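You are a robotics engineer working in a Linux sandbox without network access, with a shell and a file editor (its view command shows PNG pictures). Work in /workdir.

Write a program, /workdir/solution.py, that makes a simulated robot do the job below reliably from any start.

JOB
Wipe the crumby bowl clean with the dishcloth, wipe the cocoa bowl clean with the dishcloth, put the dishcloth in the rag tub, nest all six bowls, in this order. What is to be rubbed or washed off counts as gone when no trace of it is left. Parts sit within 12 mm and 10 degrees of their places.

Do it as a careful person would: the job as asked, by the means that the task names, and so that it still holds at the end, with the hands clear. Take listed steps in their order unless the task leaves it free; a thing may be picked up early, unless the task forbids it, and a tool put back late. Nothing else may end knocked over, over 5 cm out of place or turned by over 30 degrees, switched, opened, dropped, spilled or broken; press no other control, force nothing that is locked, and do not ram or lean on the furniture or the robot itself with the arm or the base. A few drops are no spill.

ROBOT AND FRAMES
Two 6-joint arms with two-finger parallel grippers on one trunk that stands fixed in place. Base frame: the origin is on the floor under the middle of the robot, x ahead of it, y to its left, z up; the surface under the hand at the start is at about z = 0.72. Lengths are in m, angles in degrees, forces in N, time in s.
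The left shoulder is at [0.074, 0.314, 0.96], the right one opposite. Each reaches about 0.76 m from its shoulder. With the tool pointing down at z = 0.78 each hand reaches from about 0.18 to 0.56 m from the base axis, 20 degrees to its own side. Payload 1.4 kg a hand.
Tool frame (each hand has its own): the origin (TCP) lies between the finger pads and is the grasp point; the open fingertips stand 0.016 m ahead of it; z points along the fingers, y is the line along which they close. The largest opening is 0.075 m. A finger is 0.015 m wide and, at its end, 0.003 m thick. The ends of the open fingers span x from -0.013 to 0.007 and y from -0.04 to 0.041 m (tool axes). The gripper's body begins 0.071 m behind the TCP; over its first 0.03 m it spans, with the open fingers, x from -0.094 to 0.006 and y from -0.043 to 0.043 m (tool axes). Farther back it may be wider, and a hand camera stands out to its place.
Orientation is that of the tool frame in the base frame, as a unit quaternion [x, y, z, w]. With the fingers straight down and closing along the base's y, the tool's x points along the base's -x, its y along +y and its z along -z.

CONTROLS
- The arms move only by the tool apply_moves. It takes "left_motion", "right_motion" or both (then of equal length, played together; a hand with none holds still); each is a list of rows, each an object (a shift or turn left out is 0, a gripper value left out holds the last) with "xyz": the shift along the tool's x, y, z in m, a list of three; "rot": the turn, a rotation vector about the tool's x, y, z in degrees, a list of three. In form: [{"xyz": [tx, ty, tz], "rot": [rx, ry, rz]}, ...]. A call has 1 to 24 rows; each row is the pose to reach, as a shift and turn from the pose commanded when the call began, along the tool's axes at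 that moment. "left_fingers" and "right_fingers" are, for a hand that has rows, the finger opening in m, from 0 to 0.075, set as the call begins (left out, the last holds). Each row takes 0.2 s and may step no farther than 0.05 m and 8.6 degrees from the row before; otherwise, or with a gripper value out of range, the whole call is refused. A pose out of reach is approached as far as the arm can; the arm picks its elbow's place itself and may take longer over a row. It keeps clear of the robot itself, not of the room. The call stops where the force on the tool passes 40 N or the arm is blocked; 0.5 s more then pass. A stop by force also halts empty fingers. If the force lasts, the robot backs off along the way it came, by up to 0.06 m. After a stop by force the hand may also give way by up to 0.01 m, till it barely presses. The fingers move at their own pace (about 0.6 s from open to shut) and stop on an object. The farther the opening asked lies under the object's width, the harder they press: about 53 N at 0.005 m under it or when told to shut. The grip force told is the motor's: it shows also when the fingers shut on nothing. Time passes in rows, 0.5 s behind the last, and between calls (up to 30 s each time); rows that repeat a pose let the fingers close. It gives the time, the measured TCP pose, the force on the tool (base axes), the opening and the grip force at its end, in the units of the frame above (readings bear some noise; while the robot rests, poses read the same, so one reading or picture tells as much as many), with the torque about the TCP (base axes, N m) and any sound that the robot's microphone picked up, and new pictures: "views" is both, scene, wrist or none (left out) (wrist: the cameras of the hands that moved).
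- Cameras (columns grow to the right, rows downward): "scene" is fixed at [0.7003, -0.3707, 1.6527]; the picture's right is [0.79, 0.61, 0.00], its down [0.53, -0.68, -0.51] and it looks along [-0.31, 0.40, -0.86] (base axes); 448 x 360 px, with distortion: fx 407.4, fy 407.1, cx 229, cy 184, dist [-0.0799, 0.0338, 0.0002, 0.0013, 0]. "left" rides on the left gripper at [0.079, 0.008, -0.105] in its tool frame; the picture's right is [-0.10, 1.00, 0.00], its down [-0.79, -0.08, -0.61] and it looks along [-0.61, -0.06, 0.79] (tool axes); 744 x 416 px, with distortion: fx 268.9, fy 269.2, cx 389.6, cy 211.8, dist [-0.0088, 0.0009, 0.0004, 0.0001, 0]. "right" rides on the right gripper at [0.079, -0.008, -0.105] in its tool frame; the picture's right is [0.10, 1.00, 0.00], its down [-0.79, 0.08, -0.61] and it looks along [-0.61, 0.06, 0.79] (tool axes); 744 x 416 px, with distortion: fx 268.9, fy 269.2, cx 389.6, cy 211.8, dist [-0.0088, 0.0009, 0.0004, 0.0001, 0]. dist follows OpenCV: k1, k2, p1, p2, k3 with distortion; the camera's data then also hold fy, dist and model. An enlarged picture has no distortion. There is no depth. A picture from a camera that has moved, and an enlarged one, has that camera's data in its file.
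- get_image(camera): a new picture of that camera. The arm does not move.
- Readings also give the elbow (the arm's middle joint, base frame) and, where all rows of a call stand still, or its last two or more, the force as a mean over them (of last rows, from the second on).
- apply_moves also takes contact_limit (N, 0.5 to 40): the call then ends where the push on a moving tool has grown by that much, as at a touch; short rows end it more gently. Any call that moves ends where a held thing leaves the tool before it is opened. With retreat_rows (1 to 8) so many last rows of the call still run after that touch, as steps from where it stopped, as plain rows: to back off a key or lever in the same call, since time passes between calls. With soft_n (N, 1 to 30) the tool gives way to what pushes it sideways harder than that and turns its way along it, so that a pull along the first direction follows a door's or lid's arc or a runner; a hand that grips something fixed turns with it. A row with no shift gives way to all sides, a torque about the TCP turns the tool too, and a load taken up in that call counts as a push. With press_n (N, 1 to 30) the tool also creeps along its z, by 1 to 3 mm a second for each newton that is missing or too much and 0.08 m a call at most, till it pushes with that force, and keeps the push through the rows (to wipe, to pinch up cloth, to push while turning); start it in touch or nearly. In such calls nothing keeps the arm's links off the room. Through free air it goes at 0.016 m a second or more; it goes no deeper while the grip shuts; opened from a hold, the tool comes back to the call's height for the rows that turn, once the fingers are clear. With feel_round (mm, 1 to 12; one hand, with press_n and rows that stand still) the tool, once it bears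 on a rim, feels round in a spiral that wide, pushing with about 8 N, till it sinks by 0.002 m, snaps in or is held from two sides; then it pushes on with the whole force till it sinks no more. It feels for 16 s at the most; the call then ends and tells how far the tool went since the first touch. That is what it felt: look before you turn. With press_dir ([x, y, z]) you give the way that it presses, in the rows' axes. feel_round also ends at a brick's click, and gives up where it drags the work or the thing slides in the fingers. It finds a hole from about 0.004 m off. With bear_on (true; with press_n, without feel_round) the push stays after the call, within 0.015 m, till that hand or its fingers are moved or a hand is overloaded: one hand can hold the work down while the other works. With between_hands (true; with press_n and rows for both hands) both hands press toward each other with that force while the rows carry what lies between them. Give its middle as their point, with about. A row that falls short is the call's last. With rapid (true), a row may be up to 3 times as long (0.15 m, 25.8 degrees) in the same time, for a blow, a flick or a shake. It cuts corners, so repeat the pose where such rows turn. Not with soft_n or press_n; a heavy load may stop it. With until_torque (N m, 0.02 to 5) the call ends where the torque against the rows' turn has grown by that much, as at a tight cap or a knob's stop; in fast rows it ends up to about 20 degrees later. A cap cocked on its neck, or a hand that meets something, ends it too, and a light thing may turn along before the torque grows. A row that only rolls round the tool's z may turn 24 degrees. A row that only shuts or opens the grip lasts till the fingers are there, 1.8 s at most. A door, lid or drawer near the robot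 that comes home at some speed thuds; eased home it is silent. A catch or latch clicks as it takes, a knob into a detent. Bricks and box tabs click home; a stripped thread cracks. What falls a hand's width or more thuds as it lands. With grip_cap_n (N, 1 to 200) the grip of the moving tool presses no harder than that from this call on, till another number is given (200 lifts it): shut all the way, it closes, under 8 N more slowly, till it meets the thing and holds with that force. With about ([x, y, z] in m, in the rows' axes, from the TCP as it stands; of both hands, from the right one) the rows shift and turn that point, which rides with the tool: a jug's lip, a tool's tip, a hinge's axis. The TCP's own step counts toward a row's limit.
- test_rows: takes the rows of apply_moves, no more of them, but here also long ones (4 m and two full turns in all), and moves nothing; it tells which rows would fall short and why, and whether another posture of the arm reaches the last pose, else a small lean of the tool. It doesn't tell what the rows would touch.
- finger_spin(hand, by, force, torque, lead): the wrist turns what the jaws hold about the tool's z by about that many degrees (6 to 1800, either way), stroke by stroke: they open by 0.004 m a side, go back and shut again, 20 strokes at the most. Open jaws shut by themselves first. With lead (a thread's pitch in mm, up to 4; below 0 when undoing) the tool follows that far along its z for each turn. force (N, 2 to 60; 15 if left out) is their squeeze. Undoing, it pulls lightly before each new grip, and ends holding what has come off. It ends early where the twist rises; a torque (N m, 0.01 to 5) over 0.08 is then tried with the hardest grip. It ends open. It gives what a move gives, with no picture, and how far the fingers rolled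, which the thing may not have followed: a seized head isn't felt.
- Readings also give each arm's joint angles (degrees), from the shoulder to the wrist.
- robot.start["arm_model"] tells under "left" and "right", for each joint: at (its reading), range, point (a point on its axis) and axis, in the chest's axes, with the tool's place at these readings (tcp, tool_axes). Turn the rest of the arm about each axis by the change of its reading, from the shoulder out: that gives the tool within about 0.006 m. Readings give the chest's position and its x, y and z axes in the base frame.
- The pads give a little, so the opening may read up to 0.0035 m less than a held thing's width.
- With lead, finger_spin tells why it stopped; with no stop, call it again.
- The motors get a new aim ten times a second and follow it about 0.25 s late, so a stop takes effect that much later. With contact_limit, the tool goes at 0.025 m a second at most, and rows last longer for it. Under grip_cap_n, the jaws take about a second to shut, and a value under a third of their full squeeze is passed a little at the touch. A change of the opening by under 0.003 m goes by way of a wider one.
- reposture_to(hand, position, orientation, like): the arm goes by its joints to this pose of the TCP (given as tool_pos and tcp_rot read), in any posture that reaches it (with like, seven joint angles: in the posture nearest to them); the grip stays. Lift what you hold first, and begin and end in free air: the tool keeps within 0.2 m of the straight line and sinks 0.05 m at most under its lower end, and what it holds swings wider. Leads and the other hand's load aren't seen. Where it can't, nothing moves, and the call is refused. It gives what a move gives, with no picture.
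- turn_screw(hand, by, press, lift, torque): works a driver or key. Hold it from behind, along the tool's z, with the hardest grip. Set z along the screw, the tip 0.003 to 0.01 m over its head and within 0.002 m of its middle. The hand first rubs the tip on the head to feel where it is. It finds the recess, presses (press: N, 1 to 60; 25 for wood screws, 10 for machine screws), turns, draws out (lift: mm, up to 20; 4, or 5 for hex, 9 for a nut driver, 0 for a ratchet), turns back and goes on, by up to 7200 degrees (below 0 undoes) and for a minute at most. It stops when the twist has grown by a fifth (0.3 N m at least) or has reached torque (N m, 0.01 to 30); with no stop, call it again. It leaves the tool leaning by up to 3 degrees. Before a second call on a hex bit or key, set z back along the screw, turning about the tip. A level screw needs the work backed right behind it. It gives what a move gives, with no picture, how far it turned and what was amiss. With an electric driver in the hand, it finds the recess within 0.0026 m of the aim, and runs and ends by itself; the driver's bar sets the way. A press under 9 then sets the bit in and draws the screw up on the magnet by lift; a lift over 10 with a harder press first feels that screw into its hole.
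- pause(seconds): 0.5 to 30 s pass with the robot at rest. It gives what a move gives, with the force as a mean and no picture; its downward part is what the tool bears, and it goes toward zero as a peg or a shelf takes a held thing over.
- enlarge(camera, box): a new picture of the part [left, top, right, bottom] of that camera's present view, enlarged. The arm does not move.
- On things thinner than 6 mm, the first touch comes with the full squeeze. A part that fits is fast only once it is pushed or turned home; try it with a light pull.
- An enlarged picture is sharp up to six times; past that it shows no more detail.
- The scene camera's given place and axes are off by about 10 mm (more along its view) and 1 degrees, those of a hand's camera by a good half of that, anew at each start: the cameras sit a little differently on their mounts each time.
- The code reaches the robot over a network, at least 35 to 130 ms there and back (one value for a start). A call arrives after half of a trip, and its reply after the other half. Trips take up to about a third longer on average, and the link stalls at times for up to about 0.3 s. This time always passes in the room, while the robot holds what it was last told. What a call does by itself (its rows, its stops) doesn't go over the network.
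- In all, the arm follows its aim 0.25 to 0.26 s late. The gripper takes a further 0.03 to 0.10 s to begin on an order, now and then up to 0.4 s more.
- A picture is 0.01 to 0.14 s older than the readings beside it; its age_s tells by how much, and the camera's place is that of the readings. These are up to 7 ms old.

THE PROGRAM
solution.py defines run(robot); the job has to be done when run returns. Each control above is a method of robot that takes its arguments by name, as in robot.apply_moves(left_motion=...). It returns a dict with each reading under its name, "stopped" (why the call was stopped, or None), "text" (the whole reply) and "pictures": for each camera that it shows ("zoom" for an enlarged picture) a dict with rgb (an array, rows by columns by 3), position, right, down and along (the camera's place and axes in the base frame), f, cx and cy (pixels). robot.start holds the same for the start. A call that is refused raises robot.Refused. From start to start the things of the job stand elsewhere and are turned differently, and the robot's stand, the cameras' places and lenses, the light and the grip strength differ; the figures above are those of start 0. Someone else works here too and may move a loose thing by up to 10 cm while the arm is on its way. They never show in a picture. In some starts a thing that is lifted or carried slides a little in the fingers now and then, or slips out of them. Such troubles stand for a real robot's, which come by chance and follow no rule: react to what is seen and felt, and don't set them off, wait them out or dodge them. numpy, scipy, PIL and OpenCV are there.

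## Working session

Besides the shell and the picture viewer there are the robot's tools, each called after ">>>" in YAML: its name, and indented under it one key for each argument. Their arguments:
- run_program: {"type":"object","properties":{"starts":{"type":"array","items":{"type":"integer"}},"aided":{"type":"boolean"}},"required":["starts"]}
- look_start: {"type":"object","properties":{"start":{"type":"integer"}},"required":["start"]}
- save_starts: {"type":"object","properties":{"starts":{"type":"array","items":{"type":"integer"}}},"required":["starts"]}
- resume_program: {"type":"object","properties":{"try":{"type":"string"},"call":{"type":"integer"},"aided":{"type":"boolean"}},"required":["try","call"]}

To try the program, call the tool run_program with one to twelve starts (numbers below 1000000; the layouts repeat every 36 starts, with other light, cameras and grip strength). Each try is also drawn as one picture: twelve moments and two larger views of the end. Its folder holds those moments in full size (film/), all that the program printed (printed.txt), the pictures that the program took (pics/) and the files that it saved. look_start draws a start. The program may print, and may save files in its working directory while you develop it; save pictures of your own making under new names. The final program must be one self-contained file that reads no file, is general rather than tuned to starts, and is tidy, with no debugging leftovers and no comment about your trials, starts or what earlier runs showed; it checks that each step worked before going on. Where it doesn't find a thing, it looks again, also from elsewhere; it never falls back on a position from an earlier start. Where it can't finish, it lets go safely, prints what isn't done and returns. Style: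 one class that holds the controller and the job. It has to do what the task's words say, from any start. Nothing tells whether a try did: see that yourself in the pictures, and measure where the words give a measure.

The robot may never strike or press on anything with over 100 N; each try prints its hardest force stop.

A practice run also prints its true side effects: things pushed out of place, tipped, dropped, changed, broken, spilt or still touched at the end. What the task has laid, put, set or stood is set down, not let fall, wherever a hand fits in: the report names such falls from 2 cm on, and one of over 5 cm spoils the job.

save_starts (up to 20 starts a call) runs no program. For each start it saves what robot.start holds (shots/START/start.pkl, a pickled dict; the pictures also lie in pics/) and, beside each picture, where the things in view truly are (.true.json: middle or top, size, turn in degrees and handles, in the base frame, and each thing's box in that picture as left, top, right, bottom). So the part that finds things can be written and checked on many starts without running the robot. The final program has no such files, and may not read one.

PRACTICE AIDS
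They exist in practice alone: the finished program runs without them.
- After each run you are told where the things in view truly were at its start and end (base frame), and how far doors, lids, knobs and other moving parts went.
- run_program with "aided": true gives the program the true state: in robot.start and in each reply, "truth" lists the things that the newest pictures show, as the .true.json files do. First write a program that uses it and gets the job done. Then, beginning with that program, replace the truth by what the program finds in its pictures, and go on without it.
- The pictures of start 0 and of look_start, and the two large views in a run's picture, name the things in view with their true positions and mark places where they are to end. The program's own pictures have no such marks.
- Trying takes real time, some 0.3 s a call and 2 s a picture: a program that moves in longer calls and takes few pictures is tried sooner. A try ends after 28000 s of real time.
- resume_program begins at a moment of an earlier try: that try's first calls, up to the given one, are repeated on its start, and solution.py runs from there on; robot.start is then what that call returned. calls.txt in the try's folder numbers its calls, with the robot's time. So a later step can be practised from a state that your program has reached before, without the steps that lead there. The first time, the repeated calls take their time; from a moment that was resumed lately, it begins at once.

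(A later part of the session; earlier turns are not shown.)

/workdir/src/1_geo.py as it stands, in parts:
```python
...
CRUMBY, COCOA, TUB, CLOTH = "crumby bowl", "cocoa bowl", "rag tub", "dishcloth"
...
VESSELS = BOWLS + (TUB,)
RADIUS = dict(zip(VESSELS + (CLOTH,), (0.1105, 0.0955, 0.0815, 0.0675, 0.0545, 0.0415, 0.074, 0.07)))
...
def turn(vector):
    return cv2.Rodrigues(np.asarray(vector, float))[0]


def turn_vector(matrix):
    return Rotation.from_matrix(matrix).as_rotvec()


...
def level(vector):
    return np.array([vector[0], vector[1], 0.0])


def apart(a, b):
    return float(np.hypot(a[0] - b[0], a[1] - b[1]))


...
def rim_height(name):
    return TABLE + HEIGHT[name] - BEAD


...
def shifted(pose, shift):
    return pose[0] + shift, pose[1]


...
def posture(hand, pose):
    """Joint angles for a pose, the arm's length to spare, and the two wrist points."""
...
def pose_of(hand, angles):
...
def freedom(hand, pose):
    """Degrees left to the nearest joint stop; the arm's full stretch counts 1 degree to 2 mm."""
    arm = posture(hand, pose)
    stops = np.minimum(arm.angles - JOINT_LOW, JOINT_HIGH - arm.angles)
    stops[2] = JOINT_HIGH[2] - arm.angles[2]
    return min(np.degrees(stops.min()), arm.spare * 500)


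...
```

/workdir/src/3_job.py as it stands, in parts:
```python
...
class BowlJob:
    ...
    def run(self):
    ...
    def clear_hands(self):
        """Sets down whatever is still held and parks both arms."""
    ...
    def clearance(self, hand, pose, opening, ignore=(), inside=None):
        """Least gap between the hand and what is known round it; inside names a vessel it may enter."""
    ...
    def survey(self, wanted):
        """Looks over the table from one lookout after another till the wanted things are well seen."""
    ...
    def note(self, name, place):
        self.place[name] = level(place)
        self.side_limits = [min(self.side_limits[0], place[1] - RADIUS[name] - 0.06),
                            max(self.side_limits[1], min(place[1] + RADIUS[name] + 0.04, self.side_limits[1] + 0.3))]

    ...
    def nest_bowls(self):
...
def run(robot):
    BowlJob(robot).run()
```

```bash
cd /workdir && sed -n 421,900p src/3_job.py; cat dev/foot.py dev/build.sh
```

```text
                if cost < 10:
                    cost += 4 * lean + 0.3 * np.linalg.norm(turn_vector(now.T @ poses[-1][1]))
                    options.append((cost, (yaw, lean)))
        return min(options)[1] if options else None

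    @staticmethod
    def stroke_radius(name):
        return RADIUS[name] * FLOOR_SHARE - 0.021

    def wipe(self, name):
        """Rubs the bowl's floor in circles till a close look shows no trace."""
        hand, stances, traces, rounds = self.wiper, [], np.zeros((0, 3)), 0

        def hover():
            stances.append(self.wipe_stance(hand, name))
            return stances[-1] and self.wipe_pose(hand, name, stances[-1], np.zeros(3), 0.11)

        for _ in range(9):
            self.keep_cloth(hand)
            if self.hover_and_sight(hand, name, hover) is None:
                self.put_aside(hand)
                self.bring_within_reach(name)
                continue
            if not self.holds(hand) or not self.rub(hand, name, stances[-1], traces):
                continue
            traces = self.traces_in(hand, name)
            rounds += 1
            if not len(traces):
                return
            if rounds == 4:
                break
        print(f"The {name} may still show traces.")

    def rub(self, hand, name, stance, traces):
        """One round of wiping from the hover; false if it was not done."""
        middle = np.zeros(3)
        self.go(hand, self.wipe_pose(hand, name, stance, middle, 0.062))
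        expected = self.place[name]
        fit = self.sight(self.look(hand), name)
        if fit is None or apart(fit.centre, expected) > 0.02 or not self.holds(hand):
            self.go(hand, self.wipe_pose(hand, name, stance, middle, 0.11))
            return False
        self.go(hand, self.wipe_pose(hand, name, stance, middle, 0.008), 0.02)
        radius = self.stroke_radius(name)
        bias = np.clip(traces.mean(axis=0) * 0.25, -0.008, 0.008) if len(traces) else middle
        done = self.press(hand, 5, [self.pose(hand)] * 4)
        for sense in (1, -1)[:WIPE_CALLS]:
            if done and self.holds(hand):
                lift = self.pose(hand)[0][2] - self.wipe_pose(hand, name, stance, middle, 0.0)[0][2]
                path = [self.wipe_pose(hand, name, stance, min(1.0, row / 4, (24 - row) / 5)
                                       * (bias + radius * heading(sense * row * 0.7)), lift) for row in range(1, 25)]
                done = self.press(hand, 5, path)
        self.cloth_moved(hand)
        self.go(hand, self.wipe_pose(hand, name, stance, middle, 0.11))
        return done

    def traces_in(self, hand, name):
        """Where a close look finds specks on the bowl's floor, from beside the cloth."""
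        for attempt in range(4):
            if attempt < 2:
                position, rotation = self.pose(hand)
                poses = [(self.place[name] + UP * (TABLE + 0.15) + side * 0.085 * unit(level(rotation[:, 1]))
                          - 0.02 * level(rotation[:, 0]), rotation) for side in ((-1, 1), (1, -1))[attempt]]
                costs = [self.strain(hand, [pose], 0.005) + 100 * (attempt and apart(pose[0], position) < 0.05)
                         for pose in poses]
                if min(costs) >= 10:
                    continue
                watcher, pose = hand, poses[int(np.argmin(costs))]
            else:
                watcher = OTHER[hand] if attempt == 2 else hand
                pose = self.outlook(watcher, self.place[name] + UP * TABLE, 0.28)
                if self.strain(watcher, [pose], 0.075) >= 10:
                    continue
            self.travel(watcher, pose)
            view = self.look(watcher)
            fit = self.sight(view, name)
            if fit is None:
                continue
            floor = fit.centre - UP * HEIGHT[name] + ring(16) * (RADIUS[name] * FLOOR_SHARE + 0.008)
            pixels = project(view, tilted(floor, fit.tilt, view.pivot))
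            size = view.rgb.shape[1::-1]
            box = np.r_[pixels.min(0).clip(0, size), pixels.max(0).clip(0, size)].astype(int)
            if min(box[2:] - box[:2]) < 30:
                continue
            picture = self.robot.enlarge(camera=watcher, box=box.tolist())["pictures"]["zoom"]
            close = self.view_of(watcher, (picture, self.pose(watcher), self.opening(watcher)))
            traces, share = find_traces(close, name, fit)
            if len(traces) or share > 0.95:
                return traces
        return np.zeros((1, 3))

    def tub_poses(self, hand):
        """Poses over and in the tub, the latter as deep as the hand fits."""
        place, now = self.place[TUB], self.pose(hand)[1]
        outward, options = unit(level(place - SHOULDER[hand])), []
        for yaw in np.arctan2(outward[1], outward[0]) + np.radians(np.arange(-105, 106, 15)):
            for lean in np.radians((0, 10, 18, 26, 32, 38, 44)):
                rotation = pointing_down(yaw, lean, outward)
                for lift in (0.02, 0.032, 0.044, 0.056):
                    low = place + UP * (TABLE + lift) - FINGERTIP * rotation[:, 2], rotation
                    high = shifted(low, UP * (0.135 - lift) - outward * 0.015 * lean)
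                    cost = self.strain(hand, [low, high], 0.028, inside=TUB)
                    cost += 2 * lean + 50 * lift + 0.3 * np.linalg.norm(turn_vector(now.T @ rotation))
                    options.append((cost, len(options), high, low))
        cost, _, high, low = min(options)
        if cost > 16:
            raise RuntimeError("the rag tub is out of reach")
        return high, low

    def stow_cloth(self):
        """Lowers the cloth onto the tub's floor and checks that all of it is inside."""
        hand = self.wiper
        for _ in range(4):
            if not self.holds(hand):
                if self.cloth_in_tub(hand):
                    return
                self.pick_cloth(hand)
            self.hover_and_sight(hand, TUB, lambda: self.tub_poses(hand)[0])
            if not self.holds(hand):
                continue
            high, low = self.tub_poses(hand)
            self.move(hand, line(self.pose(hand), high) + line(high, low, 0.02))
            self.cloth_moved(hand)
            self.let_go(hand, 0.028)
            self.go(hand, high, 0.03)
            if self.cloth_in_tub(hand):
                return
        raise RuntimeError("the dishcloth does not lie in the rag tub")

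    def let_go(self, hand, opening):
        self.grip(hand, opening)
        self.holding[hand] = None

    def cloth_in_tub(self, hand):
        for distance in (0.22, 0.28):
            self.travel(hand, self.outlook(hand, self.place[TUB] + UP * rim_height(TUB), distance), 0.075)
            view = self.look(hand)
            fit = self.sight(view, TUB)
            if fit is not None:
                mouth = np.zeros_like(view.clear)
                cv2.fillConvexPoly(mouth, project(view, fit.rim).astype(np.int32), 1)
                red = cloth_mask(view)
                around = cv2.dilate(mouth, np.ones((61, 61))) - cv2.dilate(mouth, np.ones((5, 5)))
                inside, outside = (red * mouth).sum(), (red * around).sum()
                if inside > 0.04 * mouth.sum():
                    self.note(CLOTH, fit.centre)
                    return outside < 0.01 * mouth.sum()
        return False

    # ------------------------------------------------------------ the bowls

    def free_spots(self, name, movable=()):
        """Spots among the things where this one could stand, each with the movable things in its way."""
        hull = ConvexHull(self.table_corners).equations
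        low, high = np.min(self.table_corners, axis=0), np.max(self.table_corners, axis=0)
        spots = []
        for x in np.arange(max(low[0], PLATFORM_FRONT + 0.06), high[0], 0.01):
            for y in np.arange(low[1], high[1], 0.01):
                spot = np.array([x, y, 0.0])
                blockers = [other for other, place in self.place.items()
                            if other != name and apart(spot, place) < RADIUS[name] + RADIUS[other] + 0.018]
                if (hull @ [x, y, 1] < 0).all() and all(other in movable for other in blockers):
                    spots.append((spot, blockers))
        return spots

    def bring_within_reach(self, name):
        """If the wiping hand cannot get at the bowl, moves it closer, and first what stands in the way."""
        for _ in range(5):
            here = self.known(name)
            stretch = apart(here, SHOULDER[self.wiper])
            if stretch > 0.56:
                self.look_round(name)
                here = self.place[name]
            if apart(here, SHOULDER[self.wiper]) < 0.605 and self.wipe_stance(self.wiper, name):
                return
            spots = [(apart(spot, here) + 0.15 * len(blockers), spot, blockers)
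                     for spot, blockers in self.free_spots(name, BOWLS[2:])
                     if 0.28 < apart(spot, SHOULDER[self.wiper]) < 0.585 and spot[0] > 0.27 and apart(spot, here) > 0.02]
            if not spots:
                break
            _, spot, blockers = min(spots, key=lambda option: option[0])
            if not blockers:
                self.transfer(name, spot)
                continue
            other = blockers[0]
            room = [aside for aside, _ in self.free_spots(other)
                    if apart(aside, spot) > RADIUS[name] + RADIUS[other] + 0.035
                    and min(apart(aside, shoulder) for shoulder in SHOULDER.values()) < 0.58]
            if not room:
                break
            self.transfer(other, min(room, key=lambda aside: apart(aside, self.place[other])
                                     - 4 * min(0.035, self.elbow_room(other, aside))))
        raise RuntimeError(f"the {name} cannot be brought within reach of the cloth")

    def elbow_room(self, name, spot):
        return min(apart(spot, place) - RADIUS[name] - RADIUS[other]
                   for other, place in self.place.items() if other != name)

    def look_round(self, name):
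        """Takes the places of a bowl and its neighbours from one picture."""
        for _ in range(3):
            hand = min(SHOULDER, key=lambda hand: apart(self.place[name], SHOULDER[hand]))
            inward = unit(level(SHOULDER[self.wiper] - self.place[name]))
            self.travel(hand, self.outlook(hand, self.place[name] + 0.05 * inward + UP * TABLE, 0.38))
            view = self.look(hand)
            if self.sight(view, name):
                for other in VESSELS:
                    if other != name and other in self.place and apart(self.place[other], self.place[name]) < 0.3:
                        self.sight(view, other, spans=(0.03,))
                return
            self.search(name)

    def plan_grip(self, name, centre, goal, hands=tuple(SHOULDER)):
        """The hand, azimuth, side and lean for a grip on the rim that also suits the goal."""
        azimuths, options = np.radians(np.arange(0, 360, 15)), []
        neighbours = self.nest if apart(centre, self.place[CRUMBY]) < 0.05 else ()
        at_goal = self.nest if apart(goal, self.place[CRUMBY]) < 0.03 else ()
        for hand in hands:
            if max(apart(SHOULDER[hand], centre), apart(SHOULDER[hand], goal)) > 0.82:
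                continue
            for side in (1, -1):
                ends = []
                for azimuth in azimuths:
                    pose = rim_grip(name, goal + UP * rim_height(name), azimuth, side, FLARE[name])
                    ends.append((self.strain(hand, [pose, shifted(pose, 0.085 * UP)], 0.014, ignore=(name, *at_goal)),
                                 posture(hand, pose).angles[5]))
                for extra in np.radians((0, 7, 14, 20)):
                    for azimuth in azimuths:
                        pose = rim_grip(name, centre, azimuth, side, FLARE[name] + extra)
                        cost = self.strain(hand, [pose, shifted(pose, 0.085 * UP), self.grip_hover(pose)],
                                           self.grip_opening(name), ignore=(name, *neighbours)) + 9 * extra
                        roll = posture(hand, pose).angles[5]
                        cost += min(end + 0.25 * abs(roll - end_roll) for end, end_roll in ends)
                        options.append((cost + 0.5 * apart(SHOULDER[hand], centre), hand, azimuth, side,
                                        FLARE[name] + extra))
        if not options or min(options)[0] > 12:
            raise RuntimeError(f"the {name} is out of reach")
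        return min(options)[1:]

    @staticmethod
    def grip_opening(name):
        return 0.032 if name == TINY else 0.038

    @staticmethod
    def grip_hover(pose):
        return shifted(backed(pose, 0.05), 0.05 * UP)

    def pick_bowl(self, name, goal):
        """Takes the bowl by its rim; gives the hand, or None if the grip has to be tried again."""
        centre = self.known(name) + UP * rim_height(name)
        hand, azimuth, side, lean = self.plan_grip(name, centre, goal)
        grip = rim_grip(name, centre, azimuth, side, lean)
        self.travel(hand, self.grip_hover(grip), self.grip_opening(name))
        for stage in (0.035, 0.0, None):
            fit = self.sight(self.look(hand), name, (0.03, 0.13) if stage else (0.015,))
            if fit is None or apart(fit.centre, centre) > (0.04 if stage else 0.014):
                self.go(hand, self.grip_hover(grip))
                if stage:
                    fit or self.relocate(hand, name)
                return None
            centre = fit.centre
            position, rotation = rim_grip(name, centre, azimuth, side, lean)
            grip = position, turn([*fit.tilt, 0.0]).T @ rotation
            if stage is not None:
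                self.go(hand, backed(grip, stage), 0.025 if stage else 0.012)
            elif np.linalg.norm(position - self.pose(hand)[0]) > 0.003:
                self.go(hand, (position, self.pose(hand)[1]))
        self.grip(hand, 0.0)
        self.holding[hand] = name
        position, rotation = rim_grip(name, np.zeros(3), azimuth, side, FLARE[name])
        self.in_hand = -rotation.T @ position, rotation[2]
        self.go(hand, shifted(self.pose(hand), 0.025 * UP), 0.01)
        if self.holds(hand) and self.sight_held(hand, self.look(hand), 0.02):
            return hand
        self.put_aside(hand)
        return None

    def relocate(self, hand, name):
        """Looks again, from above and then from everywhere, for a bowl that is not where it was."""
        self.travel(hand, self.outlook(hand, self.place[name] + UP * rim_height(name), 0.3))
        if not self.sight(self.look(hand), name):
            self.search(name)

    def sight_held(self, hand, view, span):
        """Measures how the bowl sits in the fingers, and hides it in the view; false if not seen."""
        name, (position, rotation) = self.holding[hand], self.pose(hand)
        tilt = righting(rotation @ self.in_hand[1])
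        near = position + turn(tilt) @ rotation @ self.in_hand[0]
        fit = find_rims(view, RADIUS[name], near, span, (0.005, 0.1), tilt[:2])[0]
        centre = fit.rim.mean(axis=0)
        seen = fit.score > 0.4 and abs(np.linalg.norm(centre - position) - RADIUS[name]) < 0.012
        if seen:
            self.in_hand = rotation.T @ (centre - position), rotation.T @ fit.normal
        body = [ring(24) * RADIUS[name] * share - UP * HEIGHT[name] * depth
                for share, depth in ((1.0, 0.0), (0.82, 0.55), (FLOOR_SHARE + 0.04, 1.0))]
        axes = turn(righting(rotation @ self.in_hand[1]))
        hide(view, position + rotation @ self.in_hand[0] + np.vstack(body) @ axes, margin=3)
        return seen

    def holding_pose(self, rotation, centre):
        """The pose nearest this rotation that holds the bowl level with its rim's centre here."""
        rotation = turn(righting(rotation @ self.in_hand[1])) @ rotation
        return centre - rotation @ self.in_hand[0], rotation

    def carry(self, hand, goal, among):
        """Carries the held bowl, no higher than needed, to above the goal; false if it did not get there."""
        name, start = self.holding[hand], self.pose(hand)
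        here = start[0] + start[1] @ self.in_hand[0]
        way = [here + (goal - here) * t for t in np.linspace(0, 1, 12)]
        beneath = [HEIGHT[other] for other, place in self.place.items() if other != name
                   and min(apart(point, place) for point in way) < RADIUS[name] + RADIUS[other] + 0.008]
        height = UP * (rim_height(name) + max(beneath, default=0.0) + 0.02)
        lifted = level(here) + height
        lifted[0] = max(lifted[0], min(PLATFORM_FRONT + RADIUS[name] + 0.02, lifted[0] + 0.025))
        first = lifted - start[1] @ self.in_hand[0], start[1]
        upright, options = righting(start[1] @ self.in_hand[1]), []
        for yaw in np.radians(np.arange(-195, 196, 15)):
            count = int(max(apart(here, goal) / 0.03, abs(yaw) / 0.11, np.linalg.norm(upright) / 0.06)) + 2
            shares = np.arange(1, count + 1) / count
            rotations = [turn(UP * yaw * t) @ turn(upright * t) @ start[1] for t in shares]
            path = [(lifted + (goal + height - lifted) * t - rotation @ self.in_hand[0], rotation)
                    for t, rotation in zip(shares, rotations)]
            seat = self.holding_pose(rotations[-1], goal + UP * rim_height(name))
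            cost = (self.strain(hand, [seat, path[-1], backed(seat, 0.05)], 0.014, ignore=among)
                    + 0.5 * self.strain(hand, path[::2], 0.006, ignore=among) + 0.25 * abs(yaw))
            options.append((cost, yaw, path))
        return self.move(hand, line(start, first, 0.02) + min(options)[2])

    def transfer(self, name, spot=None):
        """Moves a bowl to a spot on the table or, without one, into the nest; true if it was set down."""
        goal = self.place[CRUMBY] if spot is None else spot
        hand = self.pick_bowl(name, goal)
        if hand is None:
            return False
        for _ in range(4):
            goal = self.place[CRUMBY] if spot is None else spot
            arrived = self.carry(hand, goal, self.nest if spot is None else ())
            self.place[name] = level(self.pose(hand)[0] + self.pose(hand)[1] @ self.in_hand[0])
            if not self.holds(hand):
                self.go(hand, shifted(self.pose(hand), 0.04 * UP))
                return False
            if arrived and spot is not None:
                self.set_down(hand, self.holding_pose(self.pose(hand)[1], spot + UP * rim_height(name)))
                return True
            if arrived and self.seat(hand):
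                return True
        self.put_aside(hand)
        return False

    def seat(self, hand):
        """Lowers the held bowl into the nest, steering by both rims; false if the nest is not below it."""
        name, seat = self.holding[hand], None
        hover = self.pose(hand)
        for gap in (0.03, 0.012, 0.006, 0.006, 0.006, None):
            view = self.look(hand)
            self.sight_held(hand, view, 0.012)
            expected = self.place[CRUMBY]
            fits = self.sight_nest(view, self.nest, (0.012,) if seat else (0.03, 0.13))
            if not self.holds(hand) or apart(expected, self.place[CRUMBY]) > 0.035:
                return False
            if fits is None and seat is None:
                self.find_nest_aside(hand)
                return False
            if fits is not None:
                outer = fits[CRUMBY]
                inner = fits.get(self.nest[-1], outer).centre
                pull = level(outer.centre - inner)
                centre = level(inner) + unit(pull) * min(0.0025, np.linalg.norm(pull))
                centre += UP * (outer.centre[2] + HEIGHT[name] - HEIGHT[CRUMBY] + len(self.nest) * SHEET)
                error = turn([*outer.tilt, 0.0])
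                position, rotation = self.holding_pose(error @ self.pose(hand)[1], centre)
                seat = position, error.T @ rotation
            off = seat[0] - self.pose(hand)[0]
            if gap is None or (gap < 0.01 and apart(off, np.zeros(3)) < 0.002 and off[2] > -0.016):
                break
            above = shifted(seat, UP * max(gap, -off[2])) if apart(off, np.zeros(3)) > 0.008 else self.pose(hand)
            if not self.move(hand, line(self.pose(hand), above) + line(above, shifted(seat, UP * gap), 0.015)):
                self.go(hand, hover, 0.02)
                return False
        self.set_down(hand, seat)
        return True

    def find_nest_aside(self, hand):
        """With a bowl in the hand, steps aside and up so that it does not hide the nest."""
        start = self.pose(hand)
        across = unit(level(start[1] @ self.in_hand[0]))
        ways = [across * 0.09, -across * 0.12, np.cross(across, UP) * 0.08, -np.cross(across, UP) * 0.08]
        for way in ways:
            pose = shifted(start, way + 0.04 * UP)
            if self.strain(hand, [pose], 0.006) < 10 and self.holds(hand) and self.go(hand, pose, 0.03):
                view = self.look(hand)
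                self.sight_held(hand, view, 0.012)
                if self.sight_nest(view, self.nest):
                    return

    def set_down(self, hand, seat):
        """Lowers the held bowl till it bears, opens just enough and draws out along its wall."""
        name = self.holding[hand]
        self.go(hand, shifted(seat, 0.003 * UP), 0.01)
        for _ in range(5):
            before = self.pose(hand)
            aim = np.r_[seat[0][:2], before[0][2] - 0.005]
            self.go(hand, (aim, before[1]), 0.003, touching=True)
            if before[0][2] - self.pose(hand)[0][2] < 0.0028 and before[0][2] < seat[0][2] + 0.006:
                break
        rest = self.pose(hand)
        self.place[name] = level(rest[0] + rest[1] @ self.in_hand[0])
        inward = unit(level(rest[1] @ self.in_hand[0]))
        self.move(hand, [rest] * 3, fingers=self.opening(hand) + 0.008)
        self.holding[hand] = None
        clear = shifted(backed(rest, 0.03), 0.0015 * inward)
        self.move(hand, line(self.pose(hand), clear, 0.006) + line(clear, shifted(clear, 0.04 * UP), 0.02))

    def put_aside(self, hand):
        """Sets what the hand holds on the nearest free spot of the table."""
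        name = self.holding[hand]
        if not self.holds(hand):
            self.go(hand, shifted(self.pose(hand), 0.05 * UP))
            return
        position, rotation = self.pose(hand)
        here = level(position if name == CLOTH else position + rotation @ self.in_hand[0])
        spots = [spot for spot, _ in self.free_spots(name) if 0.22 < apart(spot, SHOULDER[hand]) < 0.5]
        if self.elbow_room(name, here) > -0.004 and (name != CLOTH or not spots):
            spots = [here]
        spot = min(spots, key=lambda spot: apart(spot, here), default=here)
        if name == CLOTH:
            rotation = self.pinch_rotation(hand, spot, 0.0, None)
            self.travel(hand, (spot + UP * (TABLE + 0.15), rotation))
            self.go(hand, (spot + UP * (TABLE + 0.028), rotation), 0.03)
            self.let_go(hand, 0.05)
            self.go(hand, (spot + UP * (TABLE + 0.13), rotation))
            self.note(CLOTH, spot)
        else:
            if apart(spot, here) > 0.005:
                self.carry(hand, spot, ())
            self.set_down(hand, self.holding_pose(self.pose(hand)[1], spot + UP * rim_height(name)))

    def check_nest(self, hand, names):
        """Looks into the nest from above; gives the fits of its rims, or None."""
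        for attempt in range(3):
            self.travel(hand, self.outlook(hand, self.place[CRUMBY] + UP * rim_height(CRUMBY), 0.24 + 0.03 * attempt),
                        0.075)
            fits = self.sight_nest(self.look(hand), names)
            if fits is None:
                self.search(CRUMBY)
            elif attempt or all(name in fits for name in names):
                return fits
        return None

    def nest_bowls(self):
        for name in BOWLS[1:]:
            for _ in range(6):
                if not self.transfer(name) and apart(self.place[name], self.place[CRUMBY]) > RADIUS[CRUMBY]:
                    continue
                hand = min(SHOULDER, key=lambda hand: apart(self.pose(hand)[0], self.place[CRUMBY]))
                fits = self.check_nest(hand, self.nest + [name])
                if fits and name in fits:
                    self.nest.append(name)
                    break
            else:
                raise RuntimeError(f"the {name} does not sit in the nest")


WIPE_CALLS = 2


def run(robot):
    BowlJob(robot).run()


# ======== dev footer
import pickle as _pk, time as _tm, traceback as _tb
_dbg = open('dbg.txt', 'w', buffering=1)
def _fmt(v):
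    if isinstance(v, SimpleNamespace):
        if hasattr(v, 'score'): return f"fit{np.round(v.centre*1000,1).tolist()} tilt{np.round(np.degrees(v.tilt),1).tolist()} s{v.score:.2f} v{v.seen:.2f}"
        if hasattr(v, 'area'): return f"cloth{np.round(v.centre[:2],3)} a{v.area:.4f} w{v.whole:.2f}"
        return 'view'
    if isinstance(v, np.ndarray): return str(np.round(v, 3).tolist()) if v.size <= 6 else f'arr{len(v)}'
    if isinstance(v, dict): return '{' + '; '.join(f'{k[:6]}:{_fmt(x)}' for k, x in v.items()) + '}'
    if isinstance(v, (tuple, list)): return '(' + ', '.join(_fmt(x) for x in v[:6]) + ')'
    if isinstance(v, (float, np.floating)): return f'{v:.3f}'
    return str(v)[:40]
class _Rec:
    def __init__(s, robot):
        s._r = robot; s.start = robot.start; s.Refused = robot.Refused; s.n = 0; s.truth = {}; s.t = 0
        s.f = open('log.pkl', 'wb') if not getattr(robot, 'replay', False) else None
        s._put('start', {}, robot.start)
    def _put(s, name, k, r):
        for t in r.get('truth') or []:
            if 'centre' in t and (('bowl' in t['name']) or 'tub' in t['name'] or 'cloth' in t['name']):
                key = CLOTH if 'cloth' in t['name'] else min(VESSELS, key=lambda n: abs(2 * RADIUS[n] - t['size'][0]))
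                s.truth[key] = t
        s.t = r.get('time', s.t)
        if s.f:
            r = dict(r); r['pictures'] = {c: dict(p, rgb=cv2.imencode('.png', p['rgb'])[1]) for c, p in (r.get('pictures') or {}).items()}
            _pk.dump((name, k, r), s.f); s.f.flush()
    def __getattr__(s, name):
        def call(**k):
            r = getattr(s._r, name)(**k); s.n += 1; s._put(name, k, r)
            odd = r.get('stopped') or [f'{a}: {b}' for a, b in r.items() if 'out of reach' in a]
            if odd: print(s.n, '!!', str(odd)[:230], file=_dbg)
            for a, b in r.items():
                if 'sound' in a or 'heard' in a: print(s.n, 'SOUND', a, b, file=_dbg)
            return r
        return call
def _trace(name):
    f = getattr(BowlJob, name)
    def g(self, *a, **k):
        rb = self.robot; n0 = rb.n
        r = f(self, *a, **k); extra = ''
        nm = next((x for x in a if isinstance(x, str) and x in RADIUS), None)
        if name == 'sight' and r is not None and nm in rb.truth:
            extra = f"err{np.round((r.centre - rb.truth[nm]['centre'] - UP * (HEIGHT[nm] / 2 - BEAD)) * 1000, 1).tolist()}"
        if name in ('check_nest', 'set_down') and CRUMBY in rb.truth:
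            c = np.array(rb.truth[CRUMBY]['centre'])
            extra = 'TRUE ' + ' '.join(f"{np.round((np.array(rb.truth[b]['centre']) - c) * 1000).astype(int).tolist()}t{rb.truth[b]['tilt']}" for b in BOWLS[1:] if b in rb.truth and apart(rb.truth[b]['centre'], c) < .06)
        if name == 'sight_nest' and r:
            o = r[CRUMBY]; extra = ' '.join(f"{n[:3]}{np.round((x.centre - o.centre)[:2] * 1000, 1).tolist()}s{x.score:.2f}" for n, x in r.items() if n != CRUMBY); shown = _fmt(o)
        elif name == 'check_nest': shown = ''
        else: shown = _fmt(r)
        if name == 'sight_held': extra = f"c{np.round(self.in_hand[0] * 1000, 1).tolist()} flare {np.degrees(np.arcsin(abs(self.in_hand[1][1]))):.1f} pitch {np.degrees(np.arcsin(self.in_hand[1][0])):.1f} w{self.opening(a[0])}"
        if name == 'move': shown = f"{r} err{np.round((self.pose(a[0])[0] - a[1][-1][0]) * 1000, 1).tolist()} z{self.pose(a[0])[0][2]} w{self.opening(a[0])}"; a = a[:1]
        if name == 'press': shown = f"{r} {self.pose(a[0])[0].tolist()} F{self.reading[a[0] + '_force']} w{self.opening(a[0])}"; a = a[:2]
        if name == 'survey': extra = ' '.join(f"{n[:3]}{np.round((p - rb.truth[n]['centre'])[:2] * 1000).astype(int).tolist() if n in rb.truth else np.round(p[:2], 3).tolist()}" for n, p in self.place.items())
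        if name == 'calibrate': extra = _fmt(self.mount[a[0]] * 1000)
        print(f"{n0}-{rb.n} t{rb.t:.0f} {name}", *[_fmt(x) for x in a if isinstance(x, (str, float, int))], '->', shown, extra, file=_dbg)
        return r
    setattr(BowlJob, name, g)
for _n in _TRACED: _trace(_n)
def run(robot):
    try: (_EXPERIMENT or BowlJob.run)(BowlJob(_Rec(robot)))
    except Exception: _tb.print_exc(file=_dbg); raise
    print('cpu', round(_tm.process_time()), file=_dbg)
#!/bin/bash
# build.sh            clean solution ; build.sh dev [experiment.py]  with logging footer
cd /workdir; cat src/1_geo.py src/2_vis.py src/3_job.py > ${OUT:-solution.py}
if [ "$1" = dev ]; then
 { echo; echo "_EXPERIMENT = None"; echo "_TRACED = [n for n in 'survey calibrate sight sight_nest sight_held move press pick_cloth wipe_stance rub traces_in cloth_in_tub plan_grip pick_bowl carry seat set_down transfer check_nest put_aside search relocate bring_within_reach centre_bowl sight_loose'.split() if hasattr(BowlJob, n)]"
 [ -n "$2" ] && cat $2; cat dev/foot.py; } >> ${OUT:-solution.py}
fi
python -m py_compile ${OUT:-solution.py}
```

```bash
cd /workdir && cat dev/t4.py; cat dev/e2.py | head -40; python - <<'E'
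import pickle
d=pickle.load(open('shots/0/start.pkl','rb'))
print(d.keys()); print(d['text'][:1500])
L=pickle.load(open('runs/007_start0/log.pkl','rb'))
print(len(L)); 
for n,t,k,r in L[:8]: print(n,t,list(r.keys()))
print(L[3][3]['truth'][:3])
E
```

```text
import sys,pickle,json,time; sys.path.insert(0,'dev')
from vis import *
def truth(s):
    T={}
    for c in ('scene','left','right'):
        for t in json.load(open(f'shots/{s}/pics/000_{c}.true.json'))['things']:
            if 'top' in t and 'tub' in t['name']: T['rag tub']=np.array(t['top'][:2])
            if 'bowl' in t['name']:
                for n,(r,h) in SIZES.items():
                    if abs(t['size'][0]-2*r)<0.003: T[n]=np.array(t['centre'][:2])
            if 'cloth' in t['name']: T['cloth']=np.array(t['centre'][:2])
    return T
if __name__=='__main__':
  for s in range(36):
    d=pickle.load(open(f'shots/{s}/start.pkl','rb')); v=make_view(d['pictures']['scene']); T=truth(s); t0=time.time(); line=[]
    for n,(r,h) in SIZES.items():
        F=find_rims(v,r,np.array([0.5,0.05,TABLE+h-BEAD]),(0.38,0.6),count=8)
        e=[np.linalg.norm(f.centre[:2]-T[n]) for f in F]
        good=[f.score for f,x in zip(F,e) if x<0.045]; bad=[f.score for f,x in zip(F,e) if x>=0.045]
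        line.append(f"{max(good+[0]):.2f}/{max(bad+[0]):.2f}({min(min(e)*1000,99):2.0f})")
    print(s,*line,round(time.time()-t0,1))
BOWLS=[(0.1105,0.059),(0.0955,0.054),(0.0815,0.050),(0.0675,0.046),(0.0545,0.041),(0.0415,0.036)]
def bowl(x,k):
    for t in x.truth:
        if 'bowl' in t['name'] and 'size' in t and abs(t['size'][0]-2*BOWLS[k][0])<0.011: return t
def body_cost(h,p,R,ymax):
    q,sl,W=ik(h,p,R); cam=p+R@[0.1,0,-0.105]; c=0
    for pt,r in ((W,0.06),(cam,0.035),(p+R@[-0.09,0,-0.08],0.04)):
        c+=max(0,0.17+r-pt[0])*300+max(0,pt[1]+r-ymax)*300
    return c
def yaw_path(p0,R0,p1,dyaw,n=10):
    return [(p0+(p1-p0)*t,rotv(UP*dyaw*t)@R0) for t in np.linspace(0,1,n+1)[1:]]
def travel(x,h,p,R,**k):
    p0,R0=x.at(h); q0=ik(h,p0,R0)[0]; q1=ik(h,p,R)[0]
    def ori(q):
        out=heading(q[0]); side=np.cross(UP,out); pitch=q[1]+q[2]+q[3]-np.pi/2
        x0=-np.sin(pitch)*out-np.cos(pitch)*UP; z=(np.cos(pitch)*out-np.sin(pitch)*UP)*np.cos(q[4])+side*np.sin(q[4])
        xx=rotv(z*q[5])@x0; return np.column_stack([xx,np.cross(z,xx),z])
    n=int(max(np.abs(q1-q0).max()/5,np.linalg.norm(p-p0)/0.035))+1
    way=[(p0+(p-p0)*t,ori(np.radians(q0+(q1-q0)*t))) for t in np.linspace(0,1,n+1)[1:]]
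    follow(x,h,way,**k)
def follow(x,h,way,tag='',fingers=None,**k):
    while way:
        part,way=way[:12],way[12:]
        kk=dict(k) if not way else {}
        if fingers is not None: kk[h+'_fingers']=fingers
        x.call('apply_moves',tag,**{h+'_motion':x.rows(h,part,0.04,8)},**kk)
    x.show(h,tag,*part[-1])
def run(robot):
    x=X(robot); lean=np.radians(25)
    try:
        for h,sg in (('left',1),('right',-1)):
            travel(x,h,np.array([0.42,sg*0.22,1.02]),pose(0,-5+15),views='wrist',tag='survey')
        for h,sg in (('left',1),('right',-1)):
            travel(x,h,np.array([0.30,sg*0.30,0.96]),pose(0),views='wrist',tag='park')
        x.call('get_image',camera='scene')
        pos=[np.array(bowl(x,k)['centre']) for k in range(6)]
        for k in range(1,6):
            x.call('get_image',camera='scene')
            for j in range(6):
                if bowl(x,j): pos[j]=np.array(bowl(x,j)['centre'])
dict_keys(['stopped', 'text', 'time', 'left_tool_pos', 'left_tcp_rot', 'left_force', 'left_torque', 'left_gripper_width', 'left_grip_force', 'left_joint angles', 'left_elbow', 'right_tool_pos', 'right_tcp_rot', 'right_force', 'right_torque', 'right_gripper_width', 'right_grip_force', 'right_joint angles', 'right_elbow', 'chest position', 'chest axes', 'pictures', 'arm_model'])
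time: 0.0
left_tool_pos: [0.2795, 0.5736, 0.9554]
left_tcp_rot: [-0.003, 1.0, 0.012, 0.0]
left_force: [0.2, 0.0, -1.0]
left_torque: [0.05, -0.01, 0.04]
left_gripper_width: 0.0748
left_grip_force: 0.0
left_joint angles: [-45.7, 23.1, 0.0, 82.2, 73.7, 91.0, -45.3]
left_elbow: [0.1463, 0.3884, 1.2011]
right_tool_pos: [0.2712, -0.0293, 0.956]
right_tcp_rot: [-0.003, 1.0, 0.01, 0.002]
right_force: [0.4, -0.1, -0.5]
right_torque: [0.02, 0.0, 0.0]
right_gripper_width: 0.0749
right_grip_force: 0.1
right_joint angles: [46.4, 21.4, 0.0, 84.5, 73.2, 89.3, 46.1]
right_elbow: [0.138, -0.2142, 1.2071]
chest position: [0.0, 0.0001, 0.9601]
chest axes: [[1.0, 0.0, 0.0], [0.0, 1.0, 0.0], [0.0, 0.0, 1.0]]
82
apply_moves survey ['stopped', 'text', 'time', 'left_tool_pos', 'left_tcp_rot', 'left_force', 'left_torque', 'left_gripper_width', 'left_grip_force', 'left_joint angles', 'left_elbow', 'right_tool_pos', 'right_tcp_rot', 'right_force', 'right_torque', 'right_gripper_width', 'right_grip_force', 'right_joint angles', 'right_elbow', "left joints allow a turn about the tool's z of", 'chest position', 'chest axes', 'truth', 'pictures']
apply_moves survey ['stopped', 'text', 'time', 'left_tool_pos', 'left_tcp_rot', 'left_force', 'left_torque', 'left_gripper_width', 'left_grip_force', 'left_joint angles', 'left_elbow', 'right_tool_pos', 'right_tcp_rot', 'right_force', 'right_torque', 'right_gripper_width', 'right_grip_force', 'right_joint angles', 'right_elbow', "right joints allow a turn about the tool's z of", 'chest position', 'chest axes', 'truth', 'pictures']
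apply_moves park ['stopped', 'text', 'time', 'left_tool_pos', 'left_tcp_rot', 'left_force', 'left_torque', 'left_gripper_width', 'left_grip_force', 'left_joint angles', 'left_elbow', 'right_tool_pos', 'right_tcp_rot', 'right_force', 'right_torque', 'right_gripper_width', 'right_grip_force', 'right_joint angles', 'right_elbow', "left joints allow a turn about the tool's z of", 'chest position', 'chest axes', 'truth', 'pictures']
apply_moves park ['stopped', 'text', 'time', 'left_tool_pos', 'left_tcp_rot', 'left_force', 'left_torque', 'left_gripper_width', 'left_grip_force', 'left_joint angles', 'left_elbow', 'right_tool_pos', 'right_tcp_rot', 'right_force', 'right_torque', 'right_gripper_width', 'right_grip_force', 'right_joint angles', 'right_elbow', "right joints allow a turn about the tool's z of", 'chest position', 'chest axes', 'truth', 'pictures']
get_image  ['stopped', 'text', 'taken', 'truth', 'pictures']
get_image  ['stopped', 'text', 'taken', 'truth', 'pictures']
apply_moves high ['stopped', 'text', 'time', 'left_tool_pos', 'left_tcp_rot', 'left_force', 'left_torque', 'left_gripper_width', 'left_grip_force', 'left_joint angles', 'left_elbow', 'right_tool_pos', 'right_tcp_rot', 'right_force', 'right_torque', 'right_gripper_width', 'right_grip_force', 'right_joint angles', 'right_elbow', "left joints allow a turn about the tool's z of", 'chest position', 'chest axes', 'truth', 'pictures']
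apply_moves pre ['stopped', 'text', 'time', 'left_tool_pos', 'left_tcp_rot', 'left_force', 'left_torque', 'left_gripper_width', 'left_grip_force', 'left_joint angles', 'left_elbow', 'right_tool_pos', 'right_tcp_rot', 'right_force', 'right_torque', 'right_gripper_width', 'right_grip_force', 'right_joint angles', 'right_elbow', "left joints allow a turn about the tool's z of", 'chest position', 'chest axes', 'truth', 'pictures']
[{'name': 'dishcloth', 'centre': [0.315, -0.248, 0.725], 'corners': [[0.359, -0.195, 0.733], [0.256, -0.205, 0.727], [0.258, -0.298, 0.721], [0.389, -0.285, 0.724]], 'top_z': 0.735}, {'name': 'crumby bowl', 'centre': [0.463, 0.14, 0.75], 'size': [0.221, 0.221, 0.059], 'yaw': -90.0, 'tilt': 0, 'foot_top_z': [0.72, 0.779]}, {'name': 'cocoa bowl', 'centre': [0.32, -0.067, 0.747], 'size': [0.191, 0.191, 0.054], 'yaw': -93.0, 'tilt': 0, 'foot_top_z': [0.72, 0.775]}]
```

```bash
cd /workdir && python - <<'E'
import pickle,glob
keys=set()
for s in (0,10,2):
    L=pickle.load(open(f'runs/007_start{s}/log.pkl','rb'))
    for n,t,k,r in L:
        for a in r: 
            if a not in keys: keys.add(a); print(repr(a), str(r[a])[:300] if a not in ('pictures','text','truth') else '')
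        if r['stopped']: print('STOP',r['stopped'])
E
```

```text
'stopped' None
'text' 
'time' 3.0
'left_tool_pos' [0.4189, 0.2199, 1.0209]
'left_tcp_rot' [0.001, 0.996, -0.004, 0.091]
'left_force' [-4.4, 1.9, -2.6]
'left_torque' [-0.06, -0.06, -0.11]
'left_gripper_width' 0.0748
'left_grip_force' 0.0
'left_joint angles' [11.9, 22.8, 0.0, 66.7, 80.1, 91.7, 11.7]
'left_elbow' [0.1816, 0.2722, 1.2038]
'right_tool_pos' [0.2713, -0.0293, 0.956]
'right_tcp_rot' [-0.003, 1.0, 0.01, 0.002]
'right_force' [1.3, 0.4, 0.6]
'right_torque' [0.02, 0.03, 0.03]
'right_gripper_width' 0.0749
'right_grip_force' 0.2
'right_joint angles' [46.4, 21.4, 0.0, 84.5, 73.1, 89.3, 46.1]
'right_elbow' [0.138, -0.2142, 1.2071]
"left joints allow a turn about the tool's z of" [130.0, -110.0]
'chest position' [0.0, 0.0001, 0.9601]
'chest axes' [[1.0, 0.0, 0.0], [0.0, 1.0, 0.0], [0.0, 0.0, 1.0]]
'truth' 
'pictures' 
"right joints allow a turn about the tool's z of" [110.0, -130.0]
'taken' 
'left_mean force' [-1.14, 0.9, 2.0]
'right_mean force' [2.96, 0.74, 1.07]
'right hand out of reach, approached as far as the arm can' row 7 (row 7: the arm would meet the other arm; short by 0.011 m and 1.0 degrees)
'3.49 times; it has an f, cx and cy of its own' 
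'5.02 times; it has an f, cx and cy of its own' 
'left hand out of reach, approached as far as the arm can' row 4 (row 4: the arm can't take that pose from this posture; short by 0.012 m and 2.0 degrees)
'stops so far' 1
'stopped in row 2 (left hand)' the arm was blocked; the commanded pose is now the measured one
STOP stopped in row 2 (left hand): the arm was blocked; the commanded pose is now the measured one
'stopped in row 3 (left hand)' the force on the tool passed its limit at 40 N (the readings are from after the stop); the commanded pose is now the measured one
STOP stopped in row 3 (left hand): the force on the tool passed its limit at 40 N (the readings are from after the stop); the commanded pose is now the measured one
STOP stopped in row 2 (left hand): the force on the tool passed its limit at 40 N (the readings are from after the stop); the commanded pose is now the measured one
```

```bash
cd /workdir && cat > dev/fake.py <<'E'
"""kinematic fake robot + mocked vision, for testing planners on all layouts"""
import sys, os, pickle, json, time, importlib.util, numpy as np
from types import SimpleNamespace as NS
os.system('OUT=/tmp/clean.py dev/build.sh')
spec=importlib.util.spec_from_file_location('S','/tmp/clean.py'); S=importlib.util.module_from_spec(spec); spec.loader.exec_module(S)
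from scipy.spatial.transform import Rotation
def truth(s):
    T={}
    for c in ('scene','left','right'):
        for t in json.load(open(f'shots/{s}/pics/000_{c}.true.json'))['things']:
            if 'top' in t and 'tub' in t['name']: T[S.TUB]=S.level(t['top'])
            if 'bowl' in t['name']:
                T[min(S.BOWLS,key=lambda n:abs(2*S.RADIUS[n]-t['size'][0]))]=S.level(t['centre'])
            if 'cloth' in t['name']: T[S.CLOTH]=S.level(t['centre'])
    return T
class Refused(Exception): pass
class Fake:
    Refused=Refused
    def __init__(s,n):
        s.start=pickle.load(open(f'shots/{n}/start.pkl','rb')); s.T=truth(n); s.r=dict(s.start); s.t=0; s.calls=0; s.pics=0; s.ev=[]
        s.cmd={h:(np.array(s.r[h+'_tool_pos']),Rotation.from_quat(s.r[h+'_tcp_rot']).as_matrix()) for h in S.SHOULDER}
        s.q={h:S.posture(h,s.cmd[h]).angles for h in s.cmd}; s.job=None; s.gap=1; s.free=99; s.ct=0
    def apply_moves(s,**k):
        s.calls+=1; h='left' if 'left_motion' in k else 'right'; rows=k[h+'_motion']; p,R=s.cmd[h]; assert 1<=len(rows)<=24,len(rows)
        dt=0.2*len(rows)+0.5; s.t+=dt; s.ct+=dt*(S.CLOTH in s.job.holding.values())
        last=(p,R)
        for r in rows:
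            pose=(p+R@r['xyz'],R@S.turn(np.radians(r['rot'])))
            assert np.linalg.norm(pose[0]-last[0])<=0.05 and np.degrees(np.linalg.norm(S.turn_vector(last[1].T@pose[1])))<=8.6,('row',)
            last=pose; f=S.freedom(h,pose)
            if f<s.free: s.free=f; s.free_at=s.where()
            q=S.posture(h,pose).angles; s.q[h]=np.clip(s.q[h],q-S.JOINT_LAG,q+S.JOINT_LAG)
            w=s.where()
            if w.split('>')[-2:][0] in ('travel','park','carry'):
                g=s.job.clearance(h,pose,s.r[h+'_gripper_width'],ignore=s.job.nest if 'carry' in w else ())
                if g<s.gap: s.gap=g; s.gap_at=w
        s.cmd[h]=last; m=S.pose_of(h,s.q[h])
        if 'press_n' in k: m=(np.r_[m[0][:2],0.741],m[1]); s.cmd[h]=S.shifted(m,-0.011*S.UP); s.q[h]=S.posture(h,m).angles
        if 'set_down' in s.where() and s.job.holding[h] in S.BOWLS:
            z=(m[0]+m[1]@s.job.in_hand[0])[2]; m=S.shifted(m,S.UP*max(0,S.rim_height(s.job.holding[h])+0.002-z))
        s.r=dict(s.r,stopped=None); s.r[h+'_tool_pos']=m[0].tolist(); s.r[h+'_tcp_rot']=Rotation.from_matrix(m[1]).as_quat().tolist()
        if h+'_fingers' in k: s.r[h+'_gripper_width']=max(0.005,k[h+'_fingers'])
        return s.r
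    def where(s):
        f=sys._getframe(); out=[]
        while f:
            if f.f_code.co_filename=='/tmp/clean.py': out.append(f.f_code.co_name)
            f=f.f_back
        return '>'.join(n for n in out[::-1] if n not in ('run','send','go','<lambda>'))
class Job(S.BowlJob):
    def snapshot(s,h): s.robot.pics+=1; return None
    def calibrate(s,h,shots): s.mount[h]=np.array([0.079,0,-0.105])
    def view_of(s,h,shot): return None
    def things_in(s,v,h): return [(0.9,n,p) for n,p in s.robot.T.items()]
    def fit(s,n,p): return NS(centre=S.level(p)+S.UP*S.rim_height(n),tilt=np.zeros(2),normal=S.UP,score=.9,seen=.9)
    def sight(s,v,n,spans=None): s.note(n,s.robot.T[n]); return s.fit(n,s.robot.T[n])
    def sight_nest(s,v,names,spans=None): return {n:s.fit(n,s.robot.T[S.CRUMBY]) for n in names}
    def sight_held(s,*a): return True
    def set_down(s,h,seat):
        n=s.holding[h]; super().set_down(h,seat); s.robot.T[n]=s.place[n]
        if S.apart(s.place[n],s.place[S.CRUMBY])>.03 or n==S.CRUMBY: s.robot.ev.append(f'{n[:4]}->{np.round(s.place[n][:2],2)}')
    def plan_grip(s,*a,**k):
        r=super().plan_grip(*a,**k); s.robot.ev.append(f'{r[0][0]}{np.degrees(r[3]):.0f}'); return r
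    def wipe_stance(s,*a):
        r=super().wipe_stance(*a); s.st=r; return r
    def rub(s,h,n,st,t): s.robot.ev.append(f'w{np.degrees(st[1]):.0f}'); return super().rub(h,n,st,t)
    def tub_poses(s,h):
        r=super().tub_poses(h); s.tp=r; return r
    def traces_in(s,h,n): return []
    def cloth_in_tub(s,h):
        lo=s.tp[1]; s.robot.ev.append(f'tub{np.degrees(np.arccos(-lo[1][2,2])):.0f}/{(lo[0]+.016*lo[1][:,2])[2]-.72:.3f}'); s.place[S.CLOTH]=s.place[S.TUB]; return True
if __name__=='__main__':
    for n in map(int,sys.argv[1:] or range(36)):
        rb=Fake(n); j=Job(rb); rb.job=j; S.find_cloth=lambda v,*a:NS(centre=rb.T[S.CLOTH],whole=1,area=.01,yaw=0.1); t=time.process_time()
        S.print=lambda m:rb.ev.append('' if m.startswith('All') else '<<'+m+'>>')
        j.run()
        print(n,f'cpu{time.process_time()-t:.0f} t{rb.t:.0f}/{rb.ct:.0f} n{rb.calls} p{rb.pics} free{rb.free:.1f}',rb.free_at[-40:] if rb.free<1 else '',f'gap{rb.gap*1000:.0f}',rb.gap_at[-40:] if rb.gap<0.002 else '',*rb.ev,flush=True)
E
export OMP_NUM_THREADS=1; timeout 500 python dev/fake.py 0 2 7 10
```

```text
0 cpu7 t176/42 n107 p52 free6.0  gap-202 survey>travel>park>move w20 w0 tub26/0.020 r30 l28 l25 l21 l17 
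2 cpu4 t174/43 n108 p52 free2.9  gap-62 survey>travel>park>move w14 w0 tub44/0.032 r30 l28 l45 l21 l17 
7 cpu8 t227/42 n142 p67 free5.5  gap29  l28 larg->[0.4  0.39] l17 tiny->[ 0.57 -0.03] l32 crum->[0.42 0.16] w20 w0 tub44/0.032 r30 l28 l25 l21 r17 
10 cpu6 t173/43 n105 p51 free6.0  gap-83 survey>travel>park>move w0 w0 tub10/0.020 r30 l28 l25 l21 l17 
```

```bash
cd /workdir && export OMP_NUM_THREADS=1; sed -i "s/if w.split('>')\[-2:\]\[0\] in/if s.job.place and w.split('>')[-2:][0] in/" dev/fake.py; (timeout 550 python dev/fake.py $(seq 0 17) > /tmp/a.txt 2>&1 &  sleep 2; timeout 550 python dev/fake.py $(seq 18 35) > /tmp/b.txt 2>&1; wait); cat /tmp/a.txt /tmp/b.txt
cat > dev/x_nest.py <<'E'
def _nest(job):
    try:
        job.survey(VESSELS + (CLOTH,))
        job.nest_bowls()
    except (RuntimeError, job.robot.Refused) as trouble:
        print('STOP', trouble)
    job.clear_hands()
_EXPERIMENT = _nest
E
dev/build.sh dev dev/x_nest.py
```

```text
0 cpu7 t176/42 n107 p52 free6.0  gap22  w20 w0 tub26/0.020 r30 l28 l25 l21 l17 
1 cpu5 t182/42 n108 p52 free3.4  gap20  w14 w0 tub44/0.056 r30 l28 l25 l21 r17 
2 cpu5 t174/43 n108 p52 free2.9  gap20  w14 w0 tub44/0.032 r30 l28 l45 l21 l17 
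3 cpu6 t179/43 n107 p51 free6.0  gap25  w7 w0 tub32/0.020 r30 l28 l25 l21 r17 
4 cpu5 t170/43 n106 p52 free6.0  gap33  w20 w0 tub26/0.020 r30 l28 l25 l21 l17 
5 cpu6 t168/41 n106 p52 free5.5  gap23  w20 w0 tub10/0.020 r30 l28 l25 l21 l17 
6 cpu5 t178/43 n107 p52 free6.0  gap25  w14 w0 tub32/0.020 r30 l28 l25 l21 l17 
7 cpu7 t227/42 n142 p67 free5.5  gap29  l28 larg->[0.4  0.39] l17 tiny->[ 0.57 -0.03] l32 crum->[0.42 0.16] w20 w0 tub44/0.032 r30 l28 l25 l21 r17 
8 cpu8 t226/43 n142 p67 free6.0  gap47  l28 larg->[0.56 0.32] l17 tiny->[0.42 0.28] l32 crum->[0.49 0.1 ] w20 w0 tub44/0.032 r30 l28 l39 l21 l17 
9 cpu6 t174/42 n106 p52 free5.3  gap20  w20 w0 tub44/0.032 r30 l28 l25 l21 l17 
10 cpu9 t173/43 n105 p51 free6.0  gap20  w0 w0 tub10/0.020 r30 l28 l25 l21 l17 
11 cpu8 t168/42 n106 p51 free6.0  gap37  w14 w0 tub18/0.020 r30 l28 l25 l21 r17 
12 cpu7 t171/42 n107 p52 free6.0  gap20  w20 w0 tub18/0.020 r30 l28 l25 l21 l17 
13 cpu6 t179/43 n107 p52 free3.4  gap20  w14 w0 tub38/0.032 r30 l28 l25 l21 r17 
14 cpu6 t172/43 n107 p51 free6.0  gap26  w7 w0 tub18/0.020 r30 l28 l25 l21 r17 
15 cpu6 t174/43 n105 p51 free6.0  gap25  w7 w0 tub10/0.020 r30 l28 l25 l21 l17 
16 cpu6 t166/43 n105 p51 free6.0  gap30  w7 w0 tub18/0.020 r30 l28 l25 l21 l17 
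17 cpu7 t170/42 n105 p51 free6.0  gap6  w0 w0 tub10/0.020 r30 l28 l25 l21 r17 
18 cpu6 t174/43 n106 p52 free6.0  gap25  w14 w0 tub26/0.020 r30 l28 l32 l21 l17 
19 cpu6 t171/42 n106 p51 free6.0  gap36  w14 w0 tub18/0.020 r30 l28 l25 l21 r17 
20 cpu6 t173/43 n106 p51 free6.0  gap18  w7 w0 tub18/0.020 r30 l28 l25 l21 r17 
21 cpu6 t166/41 n106 p52 free6.0  gap25  w20 w0 tub10/0.020 r30 l28 l25 l21 l17 
22 cpu6 t171/42 n104 p51 free6.0  gap31  w7 w0 tub10/0.020 r30 l28 l25 l21 l17 
23 cpu1 t56/0 n32 p24 free6.0  gap61  <<Stopped: the rag tub is not to be found.>> <<Not done: wipe the crumby bowl; wipe the cocoa bowl; put the dishcloth in the rag tub; nest the bowls.>>
24 cpu7 t212/42 n131 p62 free6.0  gap28  l17 tiny->[0.54 0.47] r32 crum->[0.39 0.16] w20 w0 tub32/0.020 r30 l28 l25 l21 l17 
25 cpu5 t175/42 n106 p51 free4.3  gap33  w20 w0 tub38/0.032 r30 l28 l25 l21 l17 
26 cpu5 t173/43 n106 p52 free4.2  gap36  w14 w0 tub38/0.032 r30 l28 l25 l21 l17 
27 cpu8 t237/43 n144 p67 free5.7  gap30  l28 larg->[0.54 0.34] r17 tiny->[ 0.6  -0.09] l32 crum->[0.47 0.12] w20 w0 tub44/0.032 r30 l28 l25 l21 r17 
28 cpu7 t189/42 n109 p52 free5.3  gap20  w20 w0 tub32/0.032 r30 l28 l25 l21 r17 
29 cpu6 t173/42 n107 p51 free6.0  gap35  w14 w0 tub26/0.020 r30 r28 l25 l21 r17 
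30 cpu6 t172/43 n106 p52 free6.0  gap24  w14 w0 tub26/0.020 r30 l28 l25 l21 l17 
31 cpu7 t170/42 n105 p51 free5.2  gap20  w0 w0 tub10/0.020 r30 l28 l25 l21 l17 
32 cpu7 t169/42 n106 p51 free6.0  gap30  w14 w0 tub26/0.020 r30 l28 l25 l21 r17 
33 cpu6 t173/42 n107 p51 free4.8  gap33  w20 w0 tub32/0.020 r30 l28 l25 l21 l17 
34 cpu6 t170/42 n106 p51 free6.0  gap33  w20 w0 tub26/0.020 r30 r28 l25 l21 r17 
35 cpu7 t202/43 n129 p62 free4.4  gap29  l17 tiny->[0.56 0.27] l32 crum->[0.5  0.09] w20 w0 tub26/0.020 r30 l28 l25 l21 l17 
```

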